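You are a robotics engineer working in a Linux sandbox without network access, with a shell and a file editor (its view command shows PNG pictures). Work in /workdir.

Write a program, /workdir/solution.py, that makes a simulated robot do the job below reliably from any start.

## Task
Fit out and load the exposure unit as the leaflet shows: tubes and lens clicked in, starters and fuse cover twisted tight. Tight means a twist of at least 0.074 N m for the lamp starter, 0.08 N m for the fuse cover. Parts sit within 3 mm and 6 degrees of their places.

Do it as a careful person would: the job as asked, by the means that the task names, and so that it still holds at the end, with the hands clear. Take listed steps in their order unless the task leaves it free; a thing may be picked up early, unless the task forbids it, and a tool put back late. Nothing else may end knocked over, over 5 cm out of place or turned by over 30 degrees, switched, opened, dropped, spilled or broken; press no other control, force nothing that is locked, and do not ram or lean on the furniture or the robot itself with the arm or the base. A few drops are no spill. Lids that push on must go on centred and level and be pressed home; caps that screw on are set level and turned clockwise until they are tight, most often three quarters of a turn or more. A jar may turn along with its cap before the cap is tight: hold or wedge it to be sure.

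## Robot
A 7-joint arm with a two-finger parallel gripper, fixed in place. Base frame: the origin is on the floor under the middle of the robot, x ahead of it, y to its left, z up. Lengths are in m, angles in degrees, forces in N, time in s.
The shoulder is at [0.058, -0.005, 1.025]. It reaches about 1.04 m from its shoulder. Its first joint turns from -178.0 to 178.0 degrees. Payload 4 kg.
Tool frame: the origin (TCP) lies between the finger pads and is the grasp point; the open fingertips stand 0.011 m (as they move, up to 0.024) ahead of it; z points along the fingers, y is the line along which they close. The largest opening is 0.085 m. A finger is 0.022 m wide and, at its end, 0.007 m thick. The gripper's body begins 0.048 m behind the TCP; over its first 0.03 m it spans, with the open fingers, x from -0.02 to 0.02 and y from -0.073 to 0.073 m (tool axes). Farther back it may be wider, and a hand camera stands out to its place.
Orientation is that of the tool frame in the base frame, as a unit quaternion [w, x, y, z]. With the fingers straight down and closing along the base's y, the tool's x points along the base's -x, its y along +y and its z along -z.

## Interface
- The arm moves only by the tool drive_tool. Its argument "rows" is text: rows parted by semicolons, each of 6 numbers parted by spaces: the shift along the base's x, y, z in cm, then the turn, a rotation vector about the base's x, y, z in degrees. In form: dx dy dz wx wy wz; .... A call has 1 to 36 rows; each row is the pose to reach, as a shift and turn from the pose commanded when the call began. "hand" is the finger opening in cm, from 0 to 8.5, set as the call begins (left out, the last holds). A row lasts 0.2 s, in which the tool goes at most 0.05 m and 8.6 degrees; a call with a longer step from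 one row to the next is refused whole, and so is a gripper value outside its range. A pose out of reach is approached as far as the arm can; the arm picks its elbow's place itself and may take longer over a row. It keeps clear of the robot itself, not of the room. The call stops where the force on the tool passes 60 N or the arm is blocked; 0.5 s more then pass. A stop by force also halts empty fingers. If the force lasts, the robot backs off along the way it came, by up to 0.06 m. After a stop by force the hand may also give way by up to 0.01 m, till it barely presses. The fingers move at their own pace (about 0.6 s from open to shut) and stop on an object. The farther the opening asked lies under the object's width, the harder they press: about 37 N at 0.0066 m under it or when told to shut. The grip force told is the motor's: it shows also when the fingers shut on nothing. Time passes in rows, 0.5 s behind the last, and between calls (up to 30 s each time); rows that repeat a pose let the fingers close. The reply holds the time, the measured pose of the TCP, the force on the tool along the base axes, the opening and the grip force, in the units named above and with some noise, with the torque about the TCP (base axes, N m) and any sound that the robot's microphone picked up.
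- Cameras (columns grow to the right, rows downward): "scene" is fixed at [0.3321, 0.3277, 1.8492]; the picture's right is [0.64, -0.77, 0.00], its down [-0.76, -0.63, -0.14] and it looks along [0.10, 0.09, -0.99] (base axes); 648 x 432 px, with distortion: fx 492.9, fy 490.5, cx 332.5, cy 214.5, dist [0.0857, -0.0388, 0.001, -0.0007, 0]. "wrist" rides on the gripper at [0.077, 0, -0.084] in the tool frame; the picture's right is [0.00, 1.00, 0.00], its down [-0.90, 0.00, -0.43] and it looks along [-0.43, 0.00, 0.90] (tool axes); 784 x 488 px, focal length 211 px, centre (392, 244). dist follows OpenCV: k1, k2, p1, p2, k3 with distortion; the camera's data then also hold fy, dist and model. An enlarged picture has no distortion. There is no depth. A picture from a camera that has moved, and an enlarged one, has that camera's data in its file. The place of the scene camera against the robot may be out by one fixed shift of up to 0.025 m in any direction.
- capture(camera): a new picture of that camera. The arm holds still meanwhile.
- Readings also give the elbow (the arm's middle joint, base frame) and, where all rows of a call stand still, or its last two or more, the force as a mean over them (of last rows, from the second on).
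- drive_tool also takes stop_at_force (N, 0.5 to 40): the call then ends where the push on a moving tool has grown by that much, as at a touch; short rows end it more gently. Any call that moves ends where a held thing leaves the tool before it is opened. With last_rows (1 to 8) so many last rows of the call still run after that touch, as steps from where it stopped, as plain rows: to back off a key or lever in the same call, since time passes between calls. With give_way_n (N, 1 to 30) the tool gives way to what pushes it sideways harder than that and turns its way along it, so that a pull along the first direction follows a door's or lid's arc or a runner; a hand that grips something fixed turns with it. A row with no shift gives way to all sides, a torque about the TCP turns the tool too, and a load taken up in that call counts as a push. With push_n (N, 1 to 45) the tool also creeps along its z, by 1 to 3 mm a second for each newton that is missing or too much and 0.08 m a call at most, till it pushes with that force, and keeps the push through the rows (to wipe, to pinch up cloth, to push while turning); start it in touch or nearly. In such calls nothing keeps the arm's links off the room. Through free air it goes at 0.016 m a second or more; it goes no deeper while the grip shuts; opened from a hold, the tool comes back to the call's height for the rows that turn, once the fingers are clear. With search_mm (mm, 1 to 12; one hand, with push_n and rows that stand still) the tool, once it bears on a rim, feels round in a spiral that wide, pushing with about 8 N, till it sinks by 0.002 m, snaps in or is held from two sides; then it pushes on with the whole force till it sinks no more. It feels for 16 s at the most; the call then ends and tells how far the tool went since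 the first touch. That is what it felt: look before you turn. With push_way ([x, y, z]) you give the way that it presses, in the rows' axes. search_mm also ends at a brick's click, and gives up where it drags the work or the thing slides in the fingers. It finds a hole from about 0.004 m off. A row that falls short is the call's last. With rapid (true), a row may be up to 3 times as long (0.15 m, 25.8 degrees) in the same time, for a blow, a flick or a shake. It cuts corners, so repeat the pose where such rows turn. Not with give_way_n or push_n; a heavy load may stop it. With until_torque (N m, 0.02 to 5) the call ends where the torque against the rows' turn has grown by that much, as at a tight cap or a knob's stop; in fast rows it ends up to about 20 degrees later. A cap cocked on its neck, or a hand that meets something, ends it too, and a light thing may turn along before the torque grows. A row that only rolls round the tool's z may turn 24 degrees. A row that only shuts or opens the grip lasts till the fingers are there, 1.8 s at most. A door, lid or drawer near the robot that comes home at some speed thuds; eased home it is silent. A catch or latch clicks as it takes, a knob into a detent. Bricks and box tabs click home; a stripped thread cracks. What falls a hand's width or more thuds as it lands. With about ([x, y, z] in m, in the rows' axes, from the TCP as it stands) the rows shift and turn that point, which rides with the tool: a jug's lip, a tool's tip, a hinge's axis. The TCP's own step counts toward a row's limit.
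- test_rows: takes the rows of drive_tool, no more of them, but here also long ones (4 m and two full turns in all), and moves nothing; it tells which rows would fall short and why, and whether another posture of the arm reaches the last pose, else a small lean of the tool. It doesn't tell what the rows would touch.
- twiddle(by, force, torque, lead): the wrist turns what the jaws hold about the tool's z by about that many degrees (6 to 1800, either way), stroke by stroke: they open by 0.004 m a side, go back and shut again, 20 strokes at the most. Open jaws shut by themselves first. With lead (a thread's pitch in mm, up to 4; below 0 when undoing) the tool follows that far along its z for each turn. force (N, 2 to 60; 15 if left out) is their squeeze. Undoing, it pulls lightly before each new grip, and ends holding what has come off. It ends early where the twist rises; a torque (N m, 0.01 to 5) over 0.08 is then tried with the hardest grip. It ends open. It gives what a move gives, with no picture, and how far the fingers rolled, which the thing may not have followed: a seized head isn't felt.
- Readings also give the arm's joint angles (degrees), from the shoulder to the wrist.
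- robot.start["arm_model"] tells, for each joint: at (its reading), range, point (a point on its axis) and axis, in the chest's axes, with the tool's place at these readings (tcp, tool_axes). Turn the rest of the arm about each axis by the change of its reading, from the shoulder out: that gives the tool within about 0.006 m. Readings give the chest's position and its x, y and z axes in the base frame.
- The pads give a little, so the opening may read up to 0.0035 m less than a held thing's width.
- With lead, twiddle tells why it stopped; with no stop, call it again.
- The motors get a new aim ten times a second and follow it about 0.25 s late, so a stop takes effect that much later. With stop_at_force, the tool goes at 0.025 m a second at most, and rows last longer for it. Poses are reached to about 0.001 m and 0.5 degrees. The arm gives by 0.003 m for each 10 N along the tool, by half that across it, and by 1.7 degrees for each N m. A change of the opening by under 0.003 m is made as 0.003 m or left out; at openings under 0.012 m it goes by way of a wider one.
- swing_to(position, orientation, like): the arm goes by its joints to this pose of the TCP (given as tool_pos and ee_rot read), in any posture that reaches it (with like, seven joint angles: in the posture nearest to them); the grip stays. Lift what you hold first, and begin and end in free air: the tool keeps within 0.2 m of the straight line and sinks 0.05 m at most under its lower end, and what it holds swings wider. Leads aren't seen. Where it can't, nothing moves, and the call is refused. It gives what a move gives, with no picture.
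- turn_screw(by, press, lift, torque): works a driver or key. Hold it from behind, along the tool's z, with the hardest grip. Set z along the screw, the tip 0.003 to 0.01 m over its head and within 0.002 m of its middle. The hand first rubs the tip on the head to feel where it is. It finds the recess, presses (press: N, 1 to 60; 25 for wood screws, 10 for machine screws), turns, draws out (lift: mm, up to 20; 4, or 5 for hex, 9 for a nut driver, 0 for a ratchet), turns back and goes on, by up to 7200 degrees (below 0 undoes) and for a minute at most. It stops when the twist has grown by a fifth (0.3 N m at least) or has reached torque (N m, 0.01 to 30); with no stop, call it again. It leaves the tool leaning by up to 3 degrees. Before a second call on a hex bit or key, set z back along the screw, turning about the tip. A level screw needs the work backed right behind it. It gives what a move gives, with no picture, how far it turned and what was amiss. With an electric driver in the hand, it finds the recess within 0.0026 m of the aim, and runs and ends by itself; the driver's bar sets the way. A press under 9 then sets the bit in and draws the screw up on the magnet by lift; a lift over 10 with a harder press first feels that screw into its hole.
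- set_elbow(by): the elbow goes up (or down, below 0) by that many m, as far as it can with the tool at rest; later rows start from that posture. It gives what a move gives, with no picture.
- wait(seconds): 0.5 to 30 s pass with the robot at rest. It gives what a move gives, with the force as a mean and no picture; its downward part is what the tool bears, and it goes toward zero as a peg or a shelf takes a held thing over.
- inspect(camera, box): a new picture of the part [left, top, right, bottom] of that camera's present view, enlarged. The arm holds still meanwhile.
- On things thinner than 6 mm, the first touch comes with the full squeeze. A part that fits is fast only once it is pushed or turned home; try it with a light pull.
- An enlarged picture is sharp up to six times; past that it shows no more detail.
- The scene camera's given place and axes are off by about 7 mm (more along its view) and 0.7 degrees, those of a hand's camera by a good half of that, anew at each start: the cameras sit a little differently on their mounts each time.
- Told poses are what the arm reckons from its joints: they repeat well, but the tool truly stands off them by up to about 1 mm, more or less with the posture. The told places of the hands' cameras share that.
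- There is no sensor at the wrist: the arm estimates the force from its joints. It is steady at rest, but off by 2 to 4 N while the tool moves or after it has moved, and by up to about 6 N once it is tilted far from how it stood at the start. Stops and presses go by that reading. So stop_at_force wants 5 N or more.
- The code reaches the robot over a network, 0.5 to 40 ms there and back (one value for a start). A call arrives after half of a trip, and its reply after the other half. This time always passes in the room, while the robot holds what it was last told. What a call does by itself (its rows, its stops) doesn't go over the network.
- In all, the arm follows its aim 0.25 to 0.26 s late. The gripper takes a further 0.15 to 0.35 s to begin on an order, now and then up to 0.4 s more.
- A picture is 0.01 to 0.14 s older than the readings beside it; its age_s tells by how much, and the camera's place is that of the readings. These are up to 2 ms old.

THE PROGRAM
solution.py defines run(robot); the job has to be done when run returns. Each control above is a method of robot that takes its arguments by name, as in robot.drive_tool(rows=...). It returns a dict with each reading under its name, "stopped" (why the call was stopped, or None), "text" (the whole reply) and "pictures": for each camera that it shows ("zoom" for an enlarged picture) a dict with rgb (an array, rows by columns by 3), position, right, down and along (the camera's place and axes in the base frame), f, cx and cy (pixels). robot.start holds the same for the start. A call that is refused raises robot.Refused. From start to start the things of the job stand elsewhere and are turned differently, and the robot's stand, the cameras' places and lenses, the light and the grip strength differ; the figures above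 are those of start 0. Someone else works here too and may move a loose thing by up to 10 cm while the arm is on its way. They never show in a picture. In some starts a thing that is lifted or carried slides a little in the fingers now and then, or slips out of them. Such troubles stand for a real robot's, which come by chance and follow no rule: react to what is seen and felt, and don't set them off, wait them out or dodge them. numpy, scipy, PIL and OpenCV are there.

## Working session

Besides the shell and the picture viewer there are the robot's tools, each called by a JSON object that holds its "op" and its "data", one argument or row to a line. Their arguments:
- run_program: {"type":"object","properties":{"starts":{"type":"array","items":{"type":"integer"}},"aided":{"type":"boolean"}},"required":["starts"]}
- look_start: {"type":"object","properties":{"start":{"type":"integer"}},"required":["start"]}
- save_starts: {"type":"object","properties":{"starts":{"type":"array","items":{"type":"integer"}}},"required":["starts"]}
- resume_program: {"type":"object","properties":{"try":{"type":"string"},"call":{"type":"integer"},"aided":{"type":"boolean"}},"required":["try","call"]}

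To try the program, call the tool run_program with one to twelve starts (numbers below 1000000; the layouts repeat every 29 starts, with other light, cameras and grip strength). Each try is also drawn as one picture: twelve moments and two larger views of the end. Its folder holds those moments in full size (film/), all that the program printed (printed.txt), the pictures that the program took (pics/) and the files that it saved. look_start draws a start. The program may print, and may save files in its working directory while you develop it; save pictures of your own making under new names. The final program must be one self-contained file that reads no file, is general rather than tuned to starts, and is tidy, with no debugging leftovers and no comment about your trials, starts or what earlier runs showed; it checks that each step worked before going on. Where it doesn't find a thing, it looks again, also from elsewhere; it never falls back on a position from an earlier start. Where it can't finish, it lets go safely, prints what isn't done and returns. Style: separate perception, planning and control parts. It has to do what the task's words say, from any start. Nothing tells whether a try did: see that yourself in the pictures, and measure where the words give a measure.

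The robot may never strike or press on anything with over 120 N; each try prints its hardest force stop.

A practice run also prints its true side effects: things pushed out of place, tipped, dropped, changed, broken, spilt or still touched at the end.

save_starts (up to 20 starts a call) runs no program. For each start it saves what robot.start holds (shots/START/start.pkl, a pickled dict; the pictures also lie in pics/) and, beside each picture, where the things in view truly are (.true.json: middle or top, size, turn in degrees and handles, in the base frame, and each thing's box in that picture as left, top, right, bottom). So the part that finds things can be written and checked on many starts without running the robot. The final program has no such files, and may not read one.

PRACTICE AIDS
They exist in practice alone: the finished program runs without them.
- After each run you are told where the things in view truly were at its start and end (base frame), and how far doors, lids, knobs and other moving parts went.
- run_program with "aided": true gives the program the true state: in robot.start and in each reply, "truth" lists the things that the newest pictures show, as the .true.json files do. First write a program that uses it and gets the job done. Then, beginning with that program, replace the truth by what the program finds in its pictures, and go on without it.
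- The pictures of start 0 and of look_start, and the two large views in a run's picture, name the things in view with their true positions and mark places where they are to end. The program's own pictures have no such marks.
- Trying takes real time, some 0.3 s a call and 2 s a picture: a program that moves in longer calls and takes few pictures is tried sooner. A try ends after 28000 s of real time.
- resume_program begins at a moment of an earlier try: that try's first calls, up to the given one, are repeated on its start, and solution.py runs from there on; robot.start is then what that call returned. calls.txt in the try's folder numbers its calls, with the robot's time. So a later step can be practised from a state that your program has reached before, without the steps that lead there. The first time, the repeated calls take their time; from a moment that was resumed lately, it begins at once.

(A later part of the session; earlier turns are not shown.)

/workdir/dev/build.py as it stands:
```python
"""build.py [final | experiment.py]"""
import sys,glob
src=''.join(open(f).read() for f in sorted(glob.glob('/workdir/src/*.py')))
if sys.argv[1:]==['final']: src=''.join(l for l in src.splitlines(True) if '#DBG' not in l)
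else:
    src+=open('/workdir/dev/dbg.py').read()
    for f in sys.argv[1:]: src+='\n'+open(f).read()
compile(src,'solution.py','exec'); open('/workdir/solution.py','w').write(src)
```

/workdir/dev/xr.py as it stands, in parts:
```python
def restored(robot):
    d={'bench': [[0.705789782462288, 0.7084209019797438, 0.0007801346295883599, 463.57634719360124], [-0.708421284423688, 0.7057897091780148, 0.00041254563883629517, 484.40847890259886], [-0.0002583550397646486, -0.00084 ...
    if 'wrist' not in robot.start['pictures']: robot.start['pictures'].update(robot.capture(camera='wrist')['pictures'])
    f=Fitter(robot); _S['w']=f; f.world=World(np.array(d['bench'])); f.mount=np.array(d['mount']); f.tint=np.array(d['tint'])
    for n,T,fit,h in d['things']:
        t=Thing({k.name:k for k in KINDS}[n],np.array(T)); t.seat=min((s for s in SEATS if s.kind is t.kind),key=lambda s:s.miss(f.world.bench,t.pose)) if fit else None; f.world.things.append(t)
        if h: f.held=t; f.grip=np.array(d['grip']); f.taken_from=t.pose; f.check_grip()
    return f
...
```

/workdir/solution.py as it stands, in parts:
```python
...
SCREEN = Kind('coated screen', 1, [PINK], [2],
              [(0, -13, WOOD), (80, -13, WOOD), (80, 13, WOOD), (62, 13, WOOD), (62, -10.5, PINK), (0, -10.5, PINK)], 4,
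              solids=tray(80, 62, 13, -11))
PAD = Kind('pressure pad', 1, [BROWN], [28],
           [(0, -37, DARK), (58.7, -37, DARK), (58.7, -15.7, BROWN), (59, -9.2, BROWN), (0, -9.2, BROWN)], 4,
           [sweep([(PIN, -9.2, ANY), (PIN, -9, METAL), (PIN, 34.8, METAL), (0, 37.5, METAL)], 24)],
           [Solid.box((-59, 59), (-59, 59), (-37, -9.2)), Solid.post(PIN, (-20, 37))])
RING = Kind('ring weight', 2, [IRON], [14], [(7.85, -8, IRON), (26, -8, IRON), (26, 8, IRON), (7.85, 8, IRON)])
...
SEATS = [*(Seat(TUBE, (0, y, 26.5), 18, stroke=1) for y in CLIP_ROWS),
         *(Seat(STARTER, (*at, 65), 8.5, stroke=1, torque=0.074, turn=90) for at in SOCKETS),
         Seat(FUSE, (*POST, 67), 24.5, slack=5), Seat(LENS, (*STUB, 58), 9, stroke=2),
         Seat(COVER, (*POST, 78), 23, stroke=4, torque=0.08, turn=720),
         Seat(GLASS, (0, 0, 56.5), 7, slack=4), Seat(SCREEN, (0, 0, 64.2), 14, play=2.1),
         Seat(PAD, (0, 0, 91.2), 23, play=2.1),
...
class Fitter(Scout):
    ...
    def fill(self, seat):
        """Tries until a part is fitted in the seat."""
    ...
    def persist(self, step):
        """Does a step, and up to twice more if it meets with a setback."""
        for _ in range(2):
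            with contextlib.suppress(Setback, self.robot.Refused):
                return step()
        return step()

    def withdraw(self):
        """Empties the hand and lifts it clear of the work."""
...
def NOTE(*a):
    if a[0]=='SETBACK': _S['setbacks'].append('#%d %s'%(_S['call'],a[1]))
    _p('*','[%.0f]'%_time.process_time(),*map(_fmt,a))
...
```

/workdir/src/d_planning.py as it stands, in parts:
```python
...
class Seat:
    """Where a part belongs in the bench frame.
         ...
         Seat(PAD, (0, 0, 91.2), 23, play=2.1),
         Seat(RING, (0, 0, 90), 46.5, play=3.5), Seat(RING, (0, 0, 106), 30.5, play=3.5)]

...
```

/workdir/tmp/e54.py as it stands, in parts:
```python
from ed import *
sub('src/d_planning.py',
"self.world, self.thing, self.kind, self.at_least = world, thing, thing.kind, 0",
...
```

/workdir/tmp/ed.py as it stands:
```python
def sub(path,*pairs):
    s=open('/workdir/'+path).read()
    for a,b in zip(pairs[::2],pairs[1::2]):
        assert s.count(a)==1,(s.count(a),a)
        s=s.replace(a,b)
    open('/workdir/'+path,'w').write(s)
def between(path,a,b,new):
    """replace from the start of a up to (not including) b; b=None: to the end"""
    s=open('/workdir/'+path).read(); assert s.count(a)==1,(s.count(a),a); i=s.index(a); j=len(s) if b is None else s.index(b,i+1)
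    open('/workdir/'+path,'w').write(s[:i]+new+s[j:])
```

```bash
cd /workdir; sed -n 945,965p runs/036_start314/log.txt | cut -c1-170; cat tmp/b1.py; cat dev/mkres.py | cut -c1-220
```

```text
* [74] seat [0.62 1.58 0.  ]
      #670 t1145 [ -0.6  -0.4 158. ] F [-3.7  2.  -1.1] T [-0.55, -0.23, 0.06] w51.9 g40 [ 54  38  14  80  -8  56 -10]
      #671 t1152 [ -0.7   0.4 125.5] F [-2.4  1.1 -0.4] T [-0.19, -0.35, 0.15] w51.9 g40 [ 54  40  13  83  -8  51 -10] stopped in row 30: the force on the tool changed by
      #672 t1153 [ -0.8  -0.3 125.1] F [-3.2  3.3 -1.1] T [-0.44, -0.32, 0.02] w51.9 g40 [ 54  40  13  83  -8  51 -10] stopped in row 4: the force on the tool changed by 
* [74] felt 1.01 [-0.05  0.16  1.01  0.03  0.17 -0.  ]
      #673 t1154 [ -0.8  -0.1 125.3] F [-2.4  3.2  0.4] T [-0.37, -0.25, 0.11] w61.5 g0 [ 54  40  13  83  -8  51 -10]
      #674 t1156 [ -2.6  -5.7 169.5] F [-2.9  1.7 -0.3] T [-0.33, -0.24, 0.01] w61.2 g0 [ 54  36  13  81  -7  57 -11]
      #675 pic 200
* [74] confirm <weight [ -0.8   1.1 106.4] ax [0.   0.01 1.  ] s0.96 > 0.38
      #676 t1158 [ -15.5 -126.6  207.1] F [-3.9  1.   0.9] T [-0.05, -0.29, -0.01] w85.3 g0 [ 89  18  35 111  15  41 -49]
      #677 pic 201
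      #678 t1161 [  78.  -136.2  216.7] F [-1.6  1.4  0.6] T [-0.37, -0.05, 0.17] w85.3 g0 [ 17  17  -3 107 -28  50  38]
      #679 pic 202
* [75] unit checked [ 0.29  0.52 -0.06] 0.81 1
* [75] stack <top [-0.7  0.2 56.6] ax 0.1/0.1 s0.99 > 0.25
* [75] stack <screen [-0.4  2.4 64.4] ax 0.1/0.0 s0.87 > 1.18
* [75] stack <pad [-0.2  1.9 91.6] ax 0.1/0.2 s0.89 > 0.90
* [75] stack <weight [-0.   2.6 90.5] ax [-0.  0.  1.] s0.88 > 0.74
* [75] stack <weight [ -0.5   1.9 106.4] ax [0.   0.01 1.  ] s0.86 > 0.56
* [75] SEAT coated screen 12
      #680 t1164 [   1.  -125.8  191.6] F [-2.2  1.6  1.8] T [-0.25, -0.22, 0.07] w85.3 g0 [ 52  15   8 113  -4  35   3]
def experiment(robot):
    f=restored(robot)
    f.fill(SEATS[9])
    for _ in range(10):
        seat=f.persist(f.next_seat)
        if seat is None: break
        NOTE('SEAT',seat.kind.name); f.fill(seat)
    f.withdraw()
"""mkres.py run call body.py -> dev/xr.py : restores the state of the last picture before the call"""
import sys,pickle,numpy as np
S=pickle.load(open('/workdir/runs/%s/shots.pkl'%sys.argv[1],'rb')); c=int(sys.argv[2])
e=[e for e in S if e['call']<=c][-1]
L=lambda a:None if a is None else np.array(a).tolist()
d=dict(bench=L(e['bench']),mount=L(e['mount']),tint=L(e['tint']),grip=L(e['grip']),things=[(n,L(T),bool(f),bool(h)) for n,T,f,h in e['things']])
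open('/workdir/dev/xr.py','w').write('''
def restored(robot):
    d=%r
    if 'wrist' not in robot.start['pictures']: robot.start['pictures'].update(robot.capture(camera='wrist')['pictures'])
    f=Fitter(robot); _S['w']=f; f.world=World(np.array(d['bench'])); f.mount=np.array(d['mount']); f.tint=np.array(d['tint'])
    for n,T,fit,h in d['things']:
        t=Thing({k.name:k for k in KINDS}[n],np.array(T)); t.seat=min((s for s in SEATS if s.kind is t.kind),key=lambda s:s.miss(f.world.bench,t.pose)) if fit else None; f.world.things.append(t)
        if h: f.held=t; f.grip=np.array(d['grip']); f.taken_from=t.pose; f.check_grip()
    return f
'''%d+open(sys.argv[3]).read())
```

```bash
cd /workdir; cat > tmp/b2.py <<'EOF'
def experiment(robot):
    f=restored(robot)
    for t in f.world.things:
        if t.kind in (SCREEN,PAD,RING): t.seat=None
    f.fill(SEATS[12])
    for _ in range(10):
        seat=f.persist(f.next_seat)
        if seat is None: break
        NOTE('SEAT',seat.kind.name); f.fill(seat)
    f.withdraw()
EOF
python dev/mkres.py 036_start314 679 tmp/b2.py && python dev/build.py dev/xr.py; grep -c experiment solution.py
```

```text
2
```

{"op": "resume_program", "data": {
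  "try": "036_start314",
  "call": 679
}}

```text
start 314: the program ran to its end; ended at 1449 s after 174 calls; force stops 0; side effects: none; picture: runs/037_start314/film.png
truly, at the start (base frame, m): ring weight middle [0.123, 0.647, 0.757], turned 135.0 degrees; ring weight middle [0.117, 0.48, 0.76], turned -151.0 degrees; cartridge fuse middle [0.042, 0.54, 0.771], turned -91.0 degrees; glass top middle [0.293, 0.597, 0.768], turned -45.0 degrees; coated screen middle [0.722, 0.192, 0.765], turned -45.0 degrees; pressure pad middle [0.693, -0.065, 0.789], turned 37.0 degrees; lamp tube middle [0.341, 0.333, 0.764], turned -45.0 degrees; lamp tube middle [0.461, 0.213, 0.764], turned -45.0 degrees; lamp tube middle [0.307, 0.3, 0.764], turned -45.0 degrees; lamp tube middle [0.428, 0.18, 0.764], turned -45.0 degrees; lamp starter middle [0.593, 0.058, 0.763], turned 18.0 degrees; lamp starter middle [0.606, 0.119, 0.763], turned 73.0 degrees; lamp starter middle [0.641, 0.078, 0.763], turned 49.0 degrees; lamp starter middle [0.585, -0.001, 0.763], turned 46.0 degrees; fuse cover middle [0.197, 0.505, 0.767], turned -1.0 degrees; pilot lens middle [0.247, 0.451, 0.762], turned -157.0 degrees
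truly, at the end (base frame, m): ring weight middle [0.465, 0.408, 0.842], turned 31.0 degrees; ring weight middle [0.464, 0.408, 0.858], turned 179.0 degrees; glass top middle [0.463, 0.409, 0.808], turned -45.0 degrees; coated screen middle [0.463, 0.408, 0.816], turned -45.0 degrees; pressure pad middle [0.464, 0.408, 0.843], turned 45.0 degrees; lamp starter middle [0.573, 0.333, 0.817], turned -58.0 degrees; lamp starter middle [0.644, 0.333, 0.817], turned 103.0 degrees; lamp starter middle [0.609, 0.298, 0.817], turned 6.0 degrees; lamp starter middle [0.609, 0.368, 0.817], turned 116.0 degrees; fuse cover middle [0.524, 0.277, 0.83], turned 30.0 degrees; pilot lens middle [0.541, 0.224, 0.81], turned 155.0 degrees; lamp case middle [0.499, 0.372, 0.788], turned -45.0 degrees; lamp board middle [0.467, 0.34, 0.753], turned -45.0 degrees
fitted 16 calls 174 pics 56 cpu 17 |
```

```bash
cd /workdir; grep -E "SEAT|stack|confirm|move |SETBACK" runs/037_start314/log.txt | cut -c1-160
```

```text
* [2] move ring weight cost 0.6 tilt 0->0 goal [-257.  -10.    8.] stage grip [ 0.   0.  16.7] q7 -92->-70
* [3] move ring weight cost 0.6 tilt 0->0 goal [-221.  -80.    8.] stage grip [ 0.   0.  16.7] q7 27->50
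* [6] move pressure pad cost 0.0 tilt 0->0 goal [368. -67.  37.] stage grip [ 0.   0.  28.5] q7 -91->-54
* [9] move coated screen cost 2.7 tilt 0->0 goal [-0. -0. 64.] seat grip [ 0.  71.  26.9] q7 5->-90
* [10] confirm <screen [ 0.2  0.  64.3] ax 0.0/-0.4 s0.89 > 0.27
* [10] stack <top [-0.7  0.1 56.6] ax 0.1/0.1 s0.96 > 0.26
* [10] stack <screen [-0.1 -0.2 64.4] ax 0.0/-0.4 s0.93 > 0.30
* [10] SEAT pressure pad
* [11] move pressure pad cost 0.0 tilt 0->0 goal [-0.  0. 91.] seat grip [ 0.   0.  28.5] q7 -54->-90
* [13] confirm <pad [ 0.8  0.9 91.5] ax 0.1/-0.1 s0.82 > 0.56
* [13] stack <top [-0.8  0.5 56.6] ax 0.1/0.0 s0.92 > 0.34
* [13] stack <screen [ 0.2  0.1 64.3] ax 0.0/-0.4 s0.92 > 0.32
* [13] stack <pad [ 0.3  1.  91.5] ax 0.1/-0.2 s0.86 > 0.52
* [13] SEAT ring weight
* [14] move ring weight cost 0.7 tilt 0->0 goal [-0.  0. 90.] seat grip [ 0.   0.  16.7] q7 3->-45
* [14] confirm <weight [ 0.3  0.5 90.5] ax [0. 0. 1.] s0.97 > 0.16
* [15] stack <top [-0.3  0.1 56.6] ax 0.1/0.0 s0.99 > 0.10
* [15] stack <screen [ 0.1 -0.4 64.3] ax 0.0/-0.4 s0.92 > 0.30
* [15] stack <pad [ 0.7  0.7 91.5] ax 0.1/-0.2 s0.86 > 0.47
* [15] stack <weight [ 1.   1.  90.5] ax [0. 0. 1.] s0.95 > 0.41
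* [15] SEAT ring weight
* [16] move ring weight cost 0.7 tilt 0->0 goal [ -0.   0. 106.] seat grip [ 0.   0.  16.7] q7 17->29
* [16] confirm <weight [  0.5   0.1 106.4] ax [-0.  0.  1.] s0.97 > 0.15
* [16] stack <top [-0.3  0.2 56.6] ax 0.1/0.0 s0.97 > 0.12
* [16] stack <screen [-0.1 -0.3 64.3] ax 0.0/-0.5 s0.91 > 0.32
* [16] stack <pad [ 1.1  0.7 91.5] ax 0.1/-0.2 s0.82 > 0.63
* [17] stack <weight [ 1.   1.4 90.5] ax [0. 0. 1.] s0.84 > 0.50
* [17] stack <weight [  1.2   1.5 106.4] ax [-0.  0.  1.] s0.81 > 0.55
```

View /workdir/runs/037_start314/film.png

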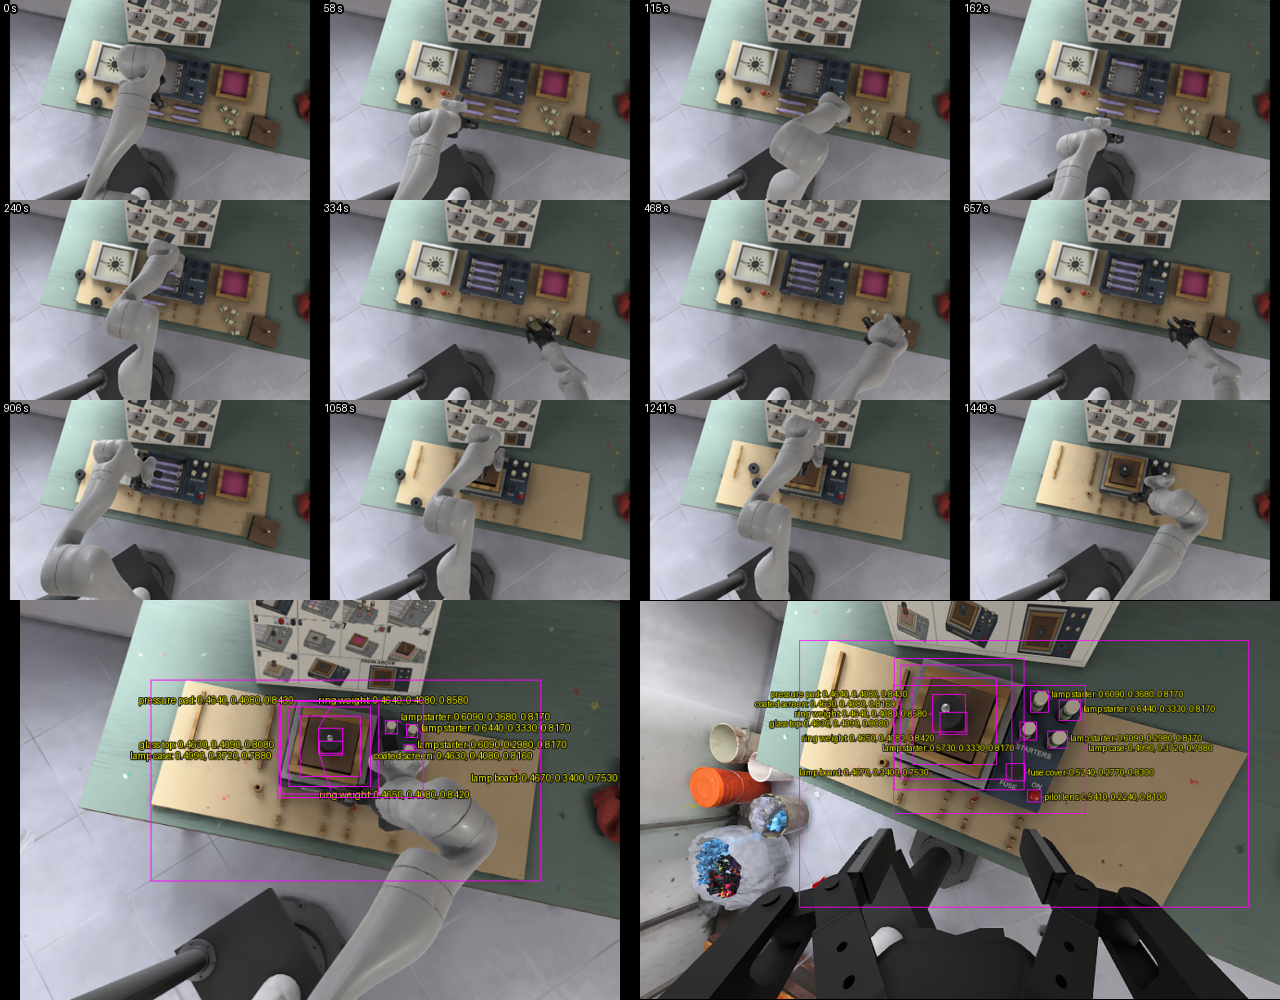

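```bash
cd /workdir/tmp; cat > e55.py <<'EOF'
from ed import *
sub('src/d_planning.py',
"Seat(RING, (0, 0, 90), 46.5, play=3.5), Seat(RING, (0, 0, 106), 30.5, play=3.5)]",
"Seat(RING, (0, 0, 90), 46.5), Seat(RING, (0, 0, 106), 30.5)]")
EOF
python e55.py; cd ..; python dev/build.py final; awk 'length>120' solution.py | wc -l; grep -c -E "DBG|NOTE|SHOT|LOG\(|_S\[|open\(|pickle" solution.py; wc -l solution.py; python -m pyflakes solution.py 2>/dev/null | head; python -c "import solution"; cp solution.py tmp/final_v2.py; diff tmp/final_v1.py solution.py; head -30 solution.py
```

```text
0
0
2176 solution.py
1030c1030
<          Seat(RING, (0, 0, 90), 46.5, play=3.5), Seat(RING, (0, 0, 106), 30.5, play=3.5)]
---
>          Seat(RING, (0, 0, 90), 46.5), Seat(RING, (0, 0, 106), 30.5)]
1292c1292
<         self.world, self.thing, self.kind, self.at_least = world, thing, thing.kind, 0
---
>         self.world, self.thing, self.kind, self.shunned = world, thing, thing.kind, []
1327c1327,1328
<         cost[length(spots - place(self.thing.pose)) < self.at_least] = np.inf
---
>         for point, distance in self.shunned:
>             cost[length(spots - point) < distance] = np.inf
1365c1366
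<         self.at_least = at_least
---
>         self.shunned = [(place(self.thing.pose), at_least)]
1367a1369,1374
>     def off_tray(self):
>         """A move off a tray to a free spot. A ring leaves room for the pad, which may have to come off after it."""
>         pads = self.world.loose(PAD) if self.kind is RING else []
>         self.shunned = [(spot, 160) for pad in pads for spot in Planner(self.world, pad).free_spots(1)]
>         return cheapest(self.standing()) or self.aside()
> 
1711,1712c1718,1719
<     def calibrate(self):
<         """Looks at the unit from all round, for its exact pose, the camera's mount and the light's colour."""
---
>     def views_round_unit(self):
>         """Pictures of the unit from all round, over which the errors of single views even out."""
1718a1726,1730
>         return views
> 
>     def calibrate(self):
>         """Finds the unit's exact pose, the camera's mount and the light's colour."""
>         views = self.views_round_unit()
1721c1733
<         self.world.bench, mount, fit = calibration(bench, views)
---
>         self.world.bench, mount, fit = calibration(self.world.bench, views)
1750a1763,1764
>         if not world.stack():
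>             world.shift_bench(track_unit(world.bench, self.views_round_unit(), world.parts()))
2071c2085
<         move = Planner(self.world, load).aside() if load else Planner(self.world, thing).toward(seat)
---
>         move = Planner(self.world, load).off_tray() if load else Planner(self.world, thing).toward(seat)
"""Fits out and loads the UV exposure unit.

Lengths are in mm and angles in degrees; poses are 4 x 4 matrices in the robot's base frame.
The file has five parts: geometry, models, perception, planning and control.
"""
import contextlib
import copy
import re

import cv2
import numpy as np
from scipy.spatial.transform import Rotation

# =====================================================================================
# Geometry
# =====================================================================================

X, Y, Z = np.eye(3)


def shift(*vector):
    T = np.eye(4)
    T[:3, 3] = np.ravel(vector)
    return T


def spin(vector, about=(0, 0, 0)):
    """Turn by a rotation vector about a point."""
    T = np.eye(4)
    T[:3, :3] = Rotation.from_rotvec(np.radians(vector)).as_matrix()
```

{"op": "run_program", "data": {
  "starts": [400,401,402,403,404,405,406,407,408,409,410,411]
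}}

```text
start 400: the program ran to its end; ended at 1246 s after 723 calls; force stops 0; side effects: none; picture: runs/038_start400/film.png
truly, at the start (base frame, m): ring weight middle [0.119, 0.447, 0.758], turned 48.0 degrees; ring weight middle [0.0, 0.559, 0.757], turned -70.0 degrees; cartridge fuse middle [0.128, 0.583, 0.771], turned 122.0 degrees; glass top middle [0.257, 0.632, 0.768], turned -45.0 degrees; coated screen middle [0.753, 0.255, 0.765], turned -136.0 degrees; pressure pad middle [0.566, 0.045, 0.789], turned 43.0 degrees; lamp tube middle [0.305, 0.369, 0.764], turned -45.0 degrees; lamp tube middle [0.425, 0.249, 0.764], turned -45.0 degrees; lamp tube middle [0.272, 0.336, 0.764], turned -45.0 degrees; lamp tube middle [0.392, 0.215, 0.764], turned -45.0 degrees; lamp starter middle [0.556, 0.168, 0.762], turned 65.0 degrees; lamp starter middle [0.716, 0.09, 0.762], turned -7.0 degrees; lamp starter middle [0.456, 0.125, 0.763], turned -20.0 degrees; lamp starter middle [0.731, -0.007, 0.751], turned -9.0 degrees; fuse cover middle [0.184, 0.393, 0.767], turned 102.0 degrees; pilot lens middle [0.077, 0.741, 0.75], turned 42.0 degrees
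truly, at the end (base frame, m): ring weight middle [0.429, 0.444, 0.858], turned 139.0 degrees; ring weight middle [0.429, 0.444, 0.842], turned -76.0 degrees; glass top middle [0.428, 0.444, 0.808], turned -45.0 degrees; coated screen middle [0.429, 0.443, 0.816], turned -135.0 degrees; pressure pad middle [0.429, 0.444, 0.843], turned 45.0 degrees; lamp starter middle [0.538, 0.368, 0.817], turned -169.0 degrees; lamp starter middle [0.609, 0.368, 0.817], turned -44.0 degrees; lamp starter middle [0.574, 0.404, 0.817], turned -168.0 degrees; lamp starter middle [0.574, 0.333, 0.817], turned 55.0 degrees; fuse cover middle [0.489, 0.312, 0.83], turned 75.0 degrees; pilot lens middle [0.506, 0.26, 0.81], turned -120.0 degrees; lamp case middle [0.464, 0.407, 0.788], turned -45.0 degrees; lamp board middle [0.432, 0.376, 0.753], turned -45.0 degrees; exposure leaflet middle [0.585, 0.652, 0.873], turned -51.0 degrees

start 401: the program ran to its end; ended at 1146 s after 658 calls; force stops 0; side effects: none; picture: runs/038_start401/film.png
truly, at the start (base frame, m): ring weight middle [0.123, 0.647, 0.757], turned 135.0 degrees; ring weight middle [0.117, 0.48, 0.76], turned -151.0 degrees; cartridge fuse middle [0.042, 0.54, 0.771], turned -91.0 degrees; glass top middle [0.293, 0.597, 0.768], turned -45.0 degrees; coated screen middle [0.722, 0.192, 0.765], turned -45.0 degrees; pressure pad middle [0.693, -0.065, 0.789], turned 37.0 degrees; lamp tube middle [0.341, 0.333, 0.764], turned -45.0 degrees; lamp tube middle [0.461, 0.213, 0.764], turned -45.0 degrees; lamp tube middle [0.307, 0.3, 0.764], turned -45.0 degrees; lamp tube middle [0.428, 0.18, 0.764], turned -45.0 degrees; lamp starter middle [0.593, 0.058, 0.763], turned 18.0 degrees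; lamp starter middle [0.606, 0.119, 0.763], turned 73.0 degrees; lamp starter middle [0.641, 0.078, 0.763], turned 49.0 degrees; lamp starter middle [0.585, -0.001, 0.763], turned 46.0 degrees; fuse cover middle [0.197, 0.505, 0.767], turned -1.0 degrees; pilot lens middle [0.247, 0.451, 0.762], turned -157.0 degrees
truly, at the end (base frame, m): ring weight middle [0.464, 0.409, 0.858], turned 90.0 degrees; ring weight middle [0.464, 0.409, 0.842], turned 166.0 degrees; glass top middle [0.463, 0.409, 0.808], turned -45.0 degrees; coated screen middle [0.464, 0.408, 0.816], turned 45.0 degrees; pressure pad middle [0.464, 0.409, 0.843], turned 45.0 degrees; lamp starter middle [0.609, 0.297, 0.817], turned -6.0 degrees; lamp starter middle [0.609, 0.368, 0.817], turned 123.0 degrees; lamp starter middle [0.573, 0.333, 0.817], turned -90.0 degrees; lamp starter middle [0.644, 0.333, 0.817], turned 98.0 degrees; fuse cover middle [0.524, 0.276, 0.83], turned 1.0 degrees; pilot lens middle [0.54, 0.224, 0.81], turned 11.0 degrees; lamp case middle [0.499, 0.372, 0.788], turned -45.0 degrees; lamp board middle [0.468, 0.34, 0.753], turned -45.0 degrees

start 402: the program ran to its end; ended at 1211 s after 707 calls; force stops 0; side effects: none; picture: runs/038_start402/film.png
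truly, at the start (base frame, m): ring weight middle [0.181, 0.453, 0.757], turned -72.0 degrees; ring weight middle [0.057, 0.613, 0.76], turned -42.0 degrees; cartridge fuse middle [0.221, 0.494, 0.771], turned -150.0 degrees; glass top middle [0.293, 0.668, 0.768], turned -45.0 degrees; coated screen middle [0.722, 0.262, 0.765], turned -45.0 degrees; pressure pad middle [0.716, 0.005, 0.787], turned -68.0 degrees; lamp tube middle [0.33, 0.413, 0.764], turned 135.0 degrees; lamp tube middle [0.461, 0.284, 0.764], turned -45.0 degrees; lamp tube middle [0.307, 0.371, 0.764], turned -45.0 degrees; lamp tube middle [0.428, 0.251, 0.764], turned -45.0 degrees; lamp starter middle [0.783, 0.137, 0.763], turned 144.0 degrees; lamp starter middle [0.59, 0.1, 0.763], turned -96.0 degrees; lamp starter middle [0.554, 0.233, 0.763], turned 131.0 degrees; lamp starter middle [0.511, 0.148, 0.763], turned -143.0 degrees; fuse cover middle [0.17, 0.724, 0.767], turned 46.0 degrees; pilot lens middle [0.062, 0.708, 0.75], turned 168.0 degrees
truly, at the end (base frame, m): ring weight middle [0.463, 0.479, 0.858], turned 16.0 degrees; ring weight middle [0.464, 0.479, 0.842], turned -134.0 degrees; glass top middle [0.463, 0.479, 0.808], turned -45.0 degrees; coated screen middle [0.464, 0.48, 0.816], turned -45.0 degrees; pressure pad middle [0.463, 0.479, 0.843], turned -45.0 degrees; lamp starter middle [0.609, 0.369, 0.817], turned 153.0 degrees; lamp starter middle [0.644, 0.404, 0.817], turned 172.0 degrees; lamp starter middle [0.609, 0.439, 0.817], turned 5.0 degrees; lamp starter middle [0.574, 0.404, 0.817], turned 112.0 degrees; fuse cover middle [0.524, 0.347, 0.83], turned 1.0 degrees; pilot lens middle [0.541, 0.295, 0.81], turned -28.0 degrees; lamp case middle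 [0.5, 0.443, 0.788], turned -45.0 degrees; lamp board middle [0.467, 0.411, 0.753], turned -45.0 degrees; exposure leaflet middle [0.661, 0.641, 0.873], turned -40.0 degrees

start 403: the program ran to its end; ended at 1181 s after 676 calls; force stops 0; side effects: none; picture: runs/038_start403/film.png
truly, at the start (base frame, m): ring weight middle [0.1, 0.441, 0.76], turned -172.0 degrees; ring weight middle [0.155, 0.54, 0.756], turned 33.0 degrees; cartridge fuse middle [0.24, 0.409, 0.771], turned 48.0 degrees; glass top middle [0.328, 0.491, 0.768], turned -45.0 degrees; coated screen middle [0.757, 0.086, 0.765], turned -45.0 degrees; pressure pad middle [0.69, -0.133, 0.789], turned -136.0 degrees; lamp tube middle [0.376, 0.227, 0.764], turned -45.0 degrees; lamp tube middle [0.496, 0.107, 0.764], turned -45.0 degrees; lamp tube middle [0.343, 0.194, 0.764], turned -45.0 degrees; lamp tube middle [0.463, 0.074, 0.764], turned -45.0 degrees; lamp starter middle [0.542, -0.021, 0.762], turned 130.0 degrees; lamp starter middle [0.671, -0.009, 0.762], turned 111.0 degrees; lamp starter middle [0.597, -0.069, 0.763], turned 87.0 degrees; lamp starter middle [0.795, -0.058, 0.763], turned 46.0 degrees; fuse cover middle [0.192, 0.315, 0.767], turned -168.0 degrees; pilot lens middle [0.252, 0.361, 0.762], turned -139.0 degrees
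truly, at the end (base frame, m): ring weight middle [0.497, 0.303, 0.842], turned -124.0 degrees; ring weight middle [0.498, 0.302, 0.858], turned 32.0 degrees; glass top middle [0.499, 0.302, 0.808], turned -45.0 degrees; coated screen middle [0.498, 0.302, 0.816], turned -136.0 degrees; pressure pad middle [0.497, 0.302, 0.843], turned -135.0 degrees; lamp starter middle [0.643, 0.191, 0.817], turned -67.0 degrees; lamp starter middle [0.608, 0.226, 0.817], turned -79.0 degrees; lamp starter middle [0.679, 0.226, 0.817], turned -5.0 degrees; lamp starter middle [0.644, 0.262, 0.817], turned 43.0 degrees; fuse cover middle [0.558, 0.17, 0.83], turned 135.0 degrees; pilot lens middle [0.575, 0.118, 0.81], turned 161.0 degrees; lamp case middle [0.534, 0.266, 0.788], turned -45.0 degrees; lamp board middle [0.503, 0.234, 0.753], turned -45.0 degrees; exposure leaflet middle [0.681, 0.472, 0.873], turned -44.0 degrees

start 404: the program ran to its end; ended at 1083 s after 617 calls; force stops 0; side effects: none; picture: runs/038_start404/film.png
truly, at the start (base frame, m): ring weight middle [0.144, 0.414, 0.756], turned -125.0 degrees; ring weight middle [0.092, 0.464, 0.756], turned -39.0 degrees; cartridge fuse middle [0.252, 0.31, 0.759], turned -22.0 degrees; glass top middle [0.328, 0.561, 0.768], turned -45.0 degrees; coated screen middle [0.757, 0.156, 0.765], turned -45.0 degrees; pressure pad middle [0.702, -0.049, 0.789], turned -68.0 degrees; lamp tube middle [0.376, 0.298, 0.764], turned -45.0 degrees; lamp tube middle [0.496, 0.178, 0.764], turned -45.0 degrees; lamp tube middle [0.343, 0.265, 0.764], turned -45.0 degrees; lamp tube middle [0.463, 0.145, 0.764], turned -45.0 degrees; lamp starter middle [0.547, -0.007, 0.751], turned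 -126.0 degrees; lamp starter middle [0.795, 0.009, 0.763], turned -12.0 degrees; lamp starter middle [0.653, 0.091, 0.763], turned -13.0 degrees; lamp starter middle [0.588, 0.091, 0.763], turned 144.0 degrees; fuse cover middle [0.408, 0.466, 0.767], turned -134.0 degrees; pilot lens middle [0.173, 0.497, 0.762], turned -160.0 degrees
truly, at the end (base frame, m): ring weight middle [0.5, 0.374, 0.858], turned -46.0 degrees; ring weight middle [0.5, 0.373, 0.842], turned 6.0 degrees; glass top middle [0.499, 0.373, 0.808], turned -45.0 degrees; coated screen middle [0.499, 0.373, 0.816], turned -45.0 degrees; pressure pad middle [0.5, 0.373, 0.843], turned -45.0 degrees; lamp starter middle [0.644, 0.333, 0.817], turned 163.0 degrees; lamp starter middle [0.679, 0.297, 0.817], turned -42.0 degrees; lamp starter middle [0.644, 0.262, 0.817], turned -68.0 degrees; lamp starter middle [0.609, 0.298, 0.817], turned 95.0 degrees; fuse cover middle [0.559, 0.241, 0.83], turned 135.0 degrees; pilot lens middle [0.576, 0.189, 0.81], turned -78.0 degrees; lamp case middle [0.534, 0.337, 0.788], turned -45.0 degrees; lamp board middle [0.503, 0.305, 0.753], turned -45.0 degrees; exposure leaflet middle [0.747, 0.5, 0.873], turned -37.0 degrees

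start 405: the program ran to its end; ended at 1111 s after 634 calls; force stops 0; side effects: none; picture: runs/038_start405/film.png
truly, at the start (base frame, m): ring weight middle [0.188, 0.547, 0.76], turned -151.0 degrees; ring weight middle [0.087, 0.651, 0.76], turned -87.0 degrees; cartridge fuse middle [0.139, 0.688, 0.771], turned -146.0 degrees; glass top middle [0.293, 0.668, 0.768], turned -45.0 degrees; coated screen middle [0.781, 0.26, 0.765], turned 119.0 degrees; pressure pad middle [0.687, 0.058, 0.789], turned -37.0 degrees; lamp tube middle [0.341, 0.404, 0.764], turned -45.0 degrees; lamp tube middle [0.461, 0.284, 0.764], turned -45.0 degrees; lamp tube middle [0.307, 0.371, 0.764], turned -45.0 degrees; lamp tube middle [0.428, 0.251, 0.764], turned -45.0 degrees; lamp starter middle [0.599, 0.101, 0.762], turned 54.0 degrees; lamp starter middle [0.597, 0.175, 0.769], turned -45.0 degrees; lamp starter middle [0.526, 0.197, 0.762], turned -40.0 degrees; lamp starter middle [0.458, 0.163, 0.75], turned -125.0 degrees; fuse cover middle [0.214, 0.442, 0.767], turned -31.0 degrees; pilot lens middle [0.05, 0.6, 0.762], turned -120.0 degrees
truly, at the end (base frame, m): ring weight middle [0.463, 0.479, 0.842], turned 164.0 degrees; ring weight middle [0.464, 0.479, 0.858], turned -73.0 degrees; glass top middle [0.464, 0.48, 0.808], turned -45.0 degrees; coated screen middle [0.464, 0.479, 0.816], turned 135.0 degrees; pressure pad middle [0.463, 0.479, 0.843], turned -45.0 degrees; lamp starter middle [0.609, 0.368, 0.817], turned 5.0 degrees; lamp starter middle [0.645, 0.404, 0.817], turned -121.0 degrees; lamp starter middle [0.609, 0.439, 0.817], turned -173.0 degrees; lamp starter middle [0.574, 0.404, 0.817], turned 34.0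 degrees; fuse cover middle [0.524, 0.347, 0.83], turned 44.0 degrees; pilot lens middle [0.541, 0.295, 0.81], turned -134.0 degrees; lamp case middle [0.5, 0.443, 0.788], turned -45.0 degrees; lamp board middle [0.468, 0.411, 0.753], turned -45.0 degrees; exposure leaflet middle [0.676, 0.624, 0.873], turned -50.0 degrees

start 406: the program ran to its end; ended at 1207 s after 702 calls; force stops 0; side effects: none; picture: runs/038_start406/film.png
truly, at the start (base frame, m): ring weight middle [0.252, 0.635, 0.76], turned 35.0 degrees; ring weight middle [0.154, 0.679, 0.76], turned -150.0 degrees; cartridge fuse middle [0.251, 0.527, 0.759], turned 53.0 degrees; glass top middle [0.363, 0.738, 0.768], turned -45.0 degrees; coated screen middle [0.793, 0.333, 0.765], turned -45.0 degrees; pressure pad middle [0.767, 0.093, 0.789], turned 159.0 degrees; lamp tube middle [0.411, 0.475, 0.764], turned -45.0 degrees; lamp tube middle [0.531, 0.355, 0.764], turned -45.0 degrees; lamp tube middle [0.378, 0.442, 0.764], turned -45.0 degrees; lamp tube middle [0.448, 0.287, 0.748], turned -49.0 degrees; lamp starter middle [0.615, 0.278, 0.762], turned 21.0 degrees; lamp starter middle [0.744, 0.236, 0.763], turned -11.0 degrees; lamp starter middle [0.69, 0.275, 0.763], turned 11.0 degrees; lamp starter middle [0.605, 0.144, 0.757], turned -136.0 degrees; fuse cover middle [0.224, 0.572, 0.767], turned 50.0 degrees; pilot lens middle [0.317, 0.603, 0.762], turned 173.0 degrees
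truly, at the end (base frame, m): ring weight middle [0.535, 0.551, 0.858], turned -25.0 degrees; ring weight middle [0.536, 0.551, 0.842], turned 134.0 degrees; glass top middle [0.534, 0.55, 0.808], turned -45.0 degrees; coated screen middle [0.535, 0.55, 0.816], turned -45.0 degrees; pressure pad middle [0.535, 0.551, 0.843], turned -135.0 degrees; lamp starter middle [0.644, 0.475, 0.817], turned -62.0 degrees; lamp starter middle [0.715, 0.475, 0.817], turned -11.0 degrees; lamp starter middle [0.68, 0.439, 0.817], turned -146.0 degrees; lamp starter middle [0.68, 0.51, 0.817], turned 122.0 degrees; fuse cover middle [0.595, 0.418, 0.83], turned 105.0 degrees; pilot lens middle [0.612, 0.366, 0.81], turned 156.0 degrees; lamp case middle [0.57, 0.514, 0.788], turned -45.0 degrees; lamp board middle [0.538, 0.482, 0.753], turned -45.0 degrees; exposure leaflet middle [0.739, 0.683, 0.873], turned -45.0 degrees

start 407: the program ran to its end; ended at 1080 s after 623 calls; force stops 0; side effects: none; picture: runs/038_start407/film.png
truly, at the start (base frame, m): ring weight middle [0.165, 0.57, 0.76], turned 140.0 degrees; ring weight middle [0.11, 0.622, 0.76], turned -134.0 degrees; cartridge fuse middle [0.283, 0.526, 0.771], turned -162.0 degrees; glass top middle [0.328, 0.703, 0.768], turned -45.0 degrees; coated screen middle [0.81, 0.308, 0.765], turned 52.0 degrees; pressure pad middle [0.709, 0.071, 0.789], turned -148.0 degrees; lamp tube middle [0.216, 0.626, 0.76], turned 123.0 degrees; lamp tube middle [0.496, 0.319, 0.764], turned -45.0 degrees; lamp tube middle [0.343, 0.406, 0.764], turned -45.0 degrees; lamp tube middle [0.463, 0.286, 0.764], turned -45.0 degrees; lamp starter middle [0.783, 0.164, 0.763], turned 31.0 degrees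; lamp starter middle [0.641, 0.195, 0.763], turned -16.0 degrees; lamp starter middle [0.518, 0.152, 0.75], turned -143.0 degrees; lamp starter middle [0.633, 0.315, 0.763], turned 47.0 degrees; fuse cover middle [0.262, 0.479, 0.767], turned -169.0 degrees; pilot lens middle [0.201, 0.52, 0.762], turned 133.0 degrees
truly, at the end (base frame, m): ring weight middle [0.497, 0.515, 0.842], turned 139.0 degrees; ring weight middle [0.498, 0.515, 0.858], turned -133.0 degrees; glass top middle [0.498, 0.515, 0.808], turned -45.0 degrees; coated screen middle [0.498, 0.515, 0.816], turned 135.0 degrees; pressure pad middle [0.498, 0.515, 0.843], turned -45.0 degrees; lamp starter middle [0.68, 0.439, 0.817], turned 110.0 degrees; lamp starter middle [0.609, 0.439, 0.817], turned -118.0 degrees; lamp starter middle [0.644, 0.404, 0.817], turned 78.0 degrees; lamp starter middle [0.644, 0.475, 0.817], turned -91.0 degrees; fuse cover middle [0.559, 0.383, 0.83], turned -105.0 degrees; pilot lens middle [0.576, 0.33, 0.81], turned 107.0 degrees; lamp case middle [0.535, 0.478, 0.788], turned -45.0 degrees; lamp board middle [0.503, 0.446, 0.753], turned -45.0 degrees; exposure leaflet middle [0.708, 0.686, 0.873], turned -38.0 degrees

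start 408: the program ran to its end; ended at 1245 s after 717 calls; force stops 0; side effects: none; picture: runs/038_start408/film.png
truly, at the start (base frame, m): ring weight middle [0.183, 0.491, 0.76], turned -58.0 degrees; ring weight middle [0.077, 0.602, 0.756], turned 49.0 degrees; cartridge fuse middle [0.234, 0.537, 0.771], turned -152.0 degrees; glass top middle [0.328, 0.632, 0.768], turned -45.0 degrees; coated screen middle [0.811, 0.23, 0.765], turned 40.0 degrees; pressure pad middle [0.728, 0.019, 0.789], turned 44.0 degrees; lamp tube middle [0.376, 0.369, 0.764], turned -45.0 degrees; lamp tube middle [0.496, 0.249, 0.764], turned -45.0 degrees; lamp tube middle [0.343, 0.336, 0.764], turned -45.0 degrees; lamp tube middle [0.463, 0.215, 0.764], turned -45.0 degrees; lamp starter middle [0.632, 0.116, 0.763], turned 33.0 degrees; lamp starter middle [0.657, 0.172, 0.763], turned 80.0 degrees; lamp starter middle [0.55, 0.054, 0.75], turned -128.0 degrees; lamp starter middle [0.619, 0.052, 0.763], turned 120.0 degrees; fuse cover middle [0.222, 0.395, 0.753], turned 140.0 degrees; pilot lens middle [0.274, 0.49, 0.762], turned 66.0 degrees
truly, at the end (base frame, m): ring weight middle [0.499, 0.444, 0.842], turned 139.0 degrees; ring weight middle [0.499, 0.444, 0.858], turned -12.0 degrees; glass top middle [0.499, 0.444, 0.808], turned -45.0 degrees; coated screen middle [0.498, 0.444, 0.816], turned 45.0 degrees; pressure pad middle [0.499, 0.444, 0.843], turned -44.0 degrees; lamp starter middle [0.609, 0.369, 0.817], turned -13.0 degrees; lamp starter middle [0.68, 0.368, 0.817], turned -60.0 degrees; lamp starter middle [0.644, 0.333, 0.817], turned 83.0 degrees; lamp starter middle [0.644, 0.404, 0.817], turned -55.0 degrees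; fuse cover middle [0.559, 0.312, 0.83], turned -120.0 degrees; pilot lens middle [0.576, 0.26, 0.81], turned 31.0 degrees; lamp case middle [0.535, 0.407, 0.788], turned -45.0 degrees; lamp board middle [0.503, 0.376, 0.753], turned -45.0 degrees; exposure leaflet middle [0.701, 0.583, 0.873], turned -46.0 degrees

start 409: the program ran to its end; ended at 1335 s after 782 calls; force stops 0; side effects: none; picture: runs/038_start409/film.png
truly, at the start (base frame, m): ring weight middle [0.051, 0.577, 0.756], turned -47.0 degrees; ring weight middle [0.121, 0.622, 0.76], turned 129.0 degrees; cartridge fuse middle [0.18, 0.745, 0.771], turned -137.0 degrees; glass top middle [0.293, 0.668, 0.768], turned -45.0 degrees; coated screen middle [0.722, 0.262, 0.765], turned -45.0 degrees; pressure pad middle [0.653, 0.047, 0.789], turned 157.0 degrees; lamp tube middle [0.341, 0.404, 0.764], turned -45.0 degrees; lamp tube middle [0.461, 0.284, 0.764], turned -45.0 degrees; lamp tube middle [0.307, 0.371, 0.764], turned -45.0 degrees; lamp tube middle [0.428, 0.251, 0.764], turned -45.0 degrees; lamp starter middle [0.584, 0.253, 0.763], turned 44.0 degrees; lamp starter middle [0.499, 0.188, 0.763], turned 130.0 degrees; lamp starter middle [0.762, 0.135, 0.763], turned 44.0 degrees; lamp starter middle [0.525, 0.146, 0.763], turned -35.0 degrees; fuse cover middle [0.229, 0.462, 0.767], turned -45.0 degrees; pilot lens middle [0.189, 0.504, 0.762], turned 117.0 degrees
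truly, at the end (base frame, m): ring weight middle [0.464, 0.478, 0.842], turned 15.0 degrees; ring weight middle [0.464, 0.478, 0.858], turned -82.0 degrees; glass top middle [0.463, 0.478, 0.808], turned -45.0 degrees; coated screen middle [0.464, 0.479, 0.816], turned -45.0 degrees; pressure pad middle [0.464, 0.478, 0.843], turned 134.0 degrees; lamp starter middle [0.644, 0.402, 0.817], turned 33.0 degrees; lamp starter middle [0.609, 0.367, 0.817], turned -21.0 degrees; lamp starter middle [0.609, 0.438, 0.817], turned -114.0 degrees; lamp starter middle [0.573, 0.403, 0.817], turned 26.0 degrees; fuse cover middle [0.524, 0.346, 0.83], turned 14.0 degrees; pilot lens middle [0.54, 0.294, 0.81], turned 132.0 degrees; lamp case middle [0.499, 0.442, 0.788], turned -45.0 degrees; lamp board middle [0.468, 0.411, 0.753], turned -45.0 degrees

start 410: the program ran to its end; ended at 1127 s after 654 calls; force stops 0; side effects: none; picture: runs/038_start410/film.png
truly, at the start (base frame, m): ring weight middle [0.185, 0.522, 0.76], turned -137.0 degrees; ring weight middle [0.121, 0.564, 0.76], turned 32.0 degrees; cartridge fuse middle [0.317, 0.433, 0.771], turned -36.0 degrees; glass top middle [0.328, 0.632, 0.768], turned -45.0 degrees; coated screen middle [0.757, 0.227, 0.765], turned -45.0 degrees; pressure pad middle [0.743, -0.038, 0.788], turned -161.0 degrees; lamp tube middle [0.376, 0.369, 0.764], turned -45.0 degrees; lamp tube middle [0.496, 0.249, 0.764], turned -45.0 degrees; lamp tube middle [0.343, 0.336, 0.764], turned -45.0 degrees; lamp tube middle [0.463, 0.215, 0.764], turned -45.0 degrees; lamp starter middle [0.592, 0.062, 0.762], turned 108.0 degrees; lamp starter middle [0.543, 0.158, 0.762], turned -6.0 degrees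; lamp starter middle [0.834, 0.131, 0.763], turned -54.0 degrees; lamp starter middle [0.566, 0.09, 0.763], turned -51.0 degrees; fuse cover middle [0.264, 0.427, 0.767], turned -45.0 degrees; pilot lens middle [0.116, 0.71, 0.75], turned 46.0 degrees
truly, at the end (base frame, m): ring weight middle [0.499, 0.446, 0.858], turned -62.0 degrees; ring weight middle [0.499, 0.445, 0.842], turned -42.0 degrees; glass top middle [0.499, 0.444, 0.808], turned -45.0 degrees; coated screen middle [0.499, 0.444, 0.816], turned -45.0 degrees; pressure pad middle [0.499, 0.445, 0.843], turned 135.0 degrees; lamp starter middle [0.68, 0.368, 0.817], turned 9.0 degrees; lamp starter middle [0.644, 0.333, 0.817], turned -176.0 degrees; lamp starter middle [0.645, 0.404, 0.817], turned -152.0 degrees; lamp starter middle [0.609, 0.368, 0.817], turned -7.0 degrees; fuse cover middle [0.56, 0.312, 0.83], turned 30.0 degrees; pilot lens middle [0.576, 0.259, 0.81], turned 118.0 degrees; lamp case middle [0.535, 0.407, 0.788], turned -45.0 degrees; lamp board middle [0.503, 0.376, 0.753], turned -45.0 degrees; exposure leaflet middle [0.697, 0.62, 0.873], turned -51.0 degrees

start 411: the program ran to its end; ended at 1270 s after 742 calls; force stops 0; side effects: none; picture: runs/038_start411/film.png
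truly, at the start (base frame, m): ring weight middle [0.169, 0.605, 0.76], turned 42.0 degrees; ring weight middle [0.079, 0.641, 0.76], turned -134.0 degrees; cartridge fuse middle [0.111, 0.596, 0.759], turned -83.0 degrees; glass top middle [0.328, 0.703, 0.768], turned -45.0 degrees; coated screen middle [0.757, 0.298, 0.765], turned -45.0 degrees; pressure pad middle [0.704, 0.091, 0.789], turned 153.0 degrees; lamp tube middle [0.376, 0.44, 0.764], turned -45.0 degrees; lamp tube middle [0.496, 0.319, 0.764], turned -45.0 degrees; lamp tube middle [0.343, 0.406, 0.764], turned -45.0 degrees; lamp tube middle [0.391, 0.308, 0.748], turned 137.0 degrees; lamp starter middle [0.491, 0.203, 0.75], turned -138.0 degrees; lamp starter middle [0.589, 0.199, 0.763], turned 125.0 degrees; lamp starter middle [0.482, 0.261, 0.763], turned 27.0 degrees; lamp starter middle [0.415, 0.354, 0.763], turned 68.0 degrees; fuse cover middle [0.2, 0.52, 0.767], turned -51.0 degrees; pilot lens middle [0.269, 0.522, 0.762], turned 156.0 degrees
truly, at the end (base frame, m): ring weight middle [0.5, 0.516, 0.858], turned 102.0 degrees; ring weight middle [0.499, 0.516, 0.842], turned -149.0 degrees; glass top middle [0.5, 0.515, 0.808], turned -45.0 degrees; coated screen middle [0.499, 0.515, 0.816], turned -45.0 degrees; pressure pad middle [0.499, 0.516, 0.843], turned -135.0 degrees; lamp starter middle [0.61, 0.44, 0.817], turned 64.0 degrees; lamp starter middle [0.68, 0.44, 0.817], turned -177.0 degrees; lamp starter middle [0.645, 0.475, 0.817], turned -29.0 degrees; lamp starter middle [0.645, 0.404, 0.817], turned 93.0 degrees; fuse cover middle [0.56, 0.383, 0.83], turned 60.0 degrees; pilot lens middle [0.577, 0.331, 0.81], turned 122.0 degrees; lamp case middle [0.535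, 0.478, 0.788], turned -45.0 degrees; lamp board middle [0.503, 0.446, 0.753], turned -45.0 degrees; exposure leaflet middle [0.765, 0.581, 0.873], turned -44.0 degrees
```

```bash
cd /workdir; cmp solution.py tmp/final_v2.py && echo "solution.py = final build"; for d in runs/038_*; do cmp -s $d/solution.py solution.py && same=same || same=DIFF; echo "$d $same printed:$(wc -c < $d/printed.txt 2>/dev/null) pics:$(ls $d/pics/*.png | wc -l)"; done; ls runs/038_start400 runs/038_start400/film; sed -n '1,3p;330,345p' runs/038_start400/calls.txt | cut -c1-220; grep -o -i -h -E "click|thud|snap|pop|crack" runs/038_*/calls.txt | sort | uniq -c; ls dev | tr '\n' ' '
```

```text
solution.py = final build
runs/038_start400 same printed:0 pics:217
runs/038_start401 same printed:0 pics:195
runs/038_start402 same printed:0 pics:210
runs/038_start403 same printed:0 pics:198
runs/038_start404 same printed:0 pics:185
runs/038_start405 same printed:0 pics:188
runs/038_start406 same printed:0 pics:209
runs/038_start407 same printed:0 pics:186
runs/038_start408 same printed:0 pics:209
runs/038_start409 same printed:0 pics:237
runs/038_start410 same printed:0 pics:191
runs/038_start411 same printed:0 pics:220
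runs/038_start400:
calls.txt
film
film.png
pics
printed.txt
solution.py

runs/038_start400/film:
00_0s.png
01_55s.png
02_114s.png
03_159s.png
04_222s.png
05_309s.png
06_384s.png
07_529s.png
08_732s.png
09_908s.png
10_1065s.png
11_1246s.png
1 0.8 s set_elbow
2 3.8 s drive_tool
3 3.8 s inspect
330 571.0 s drive_tool
331 572.9 s drive_tool
332 578.5 s drive_tool
333 578.6 s inspect
334 580.1 s drive_tool
335 580.1 s inspect
336 581.3 s drive_tool
337 582.4 s drive_tool
338 583.7 s drive_tool
339 585.2 s drive_tool
340 591.1 s drive_tool
341 593.4 s set_elbow
342 593.4 s inspect
343 596.1 s drive_tool
344 596.1 s inspect
345 598.1 s drive_tool
L ba.py build.py dbg.py ds.py fake.py fitdim.py lib0.py lib1.py meas.py mkres.py p1.py p2.py p3.py p4.py p5.py p6.py p7.py r5.sh t1.py t10.py t11.py t12.py t13.py t14.py t15.py t16.py t17.py t18.py t2.py t20.py t21.py t22.py t23.py t24.py t3.py t4.py t5.py t6.py t7.py t8.py t9.py t90.py t91.py t92.py t93.py t94.py t95.py u1.py u10.py u11.py u12.py u13.py u14.py u15.py u2.py u3.py u4.py u5.py u6.py u7.py u8.py u9.py v.py x1.py x2.py xr.py 
```

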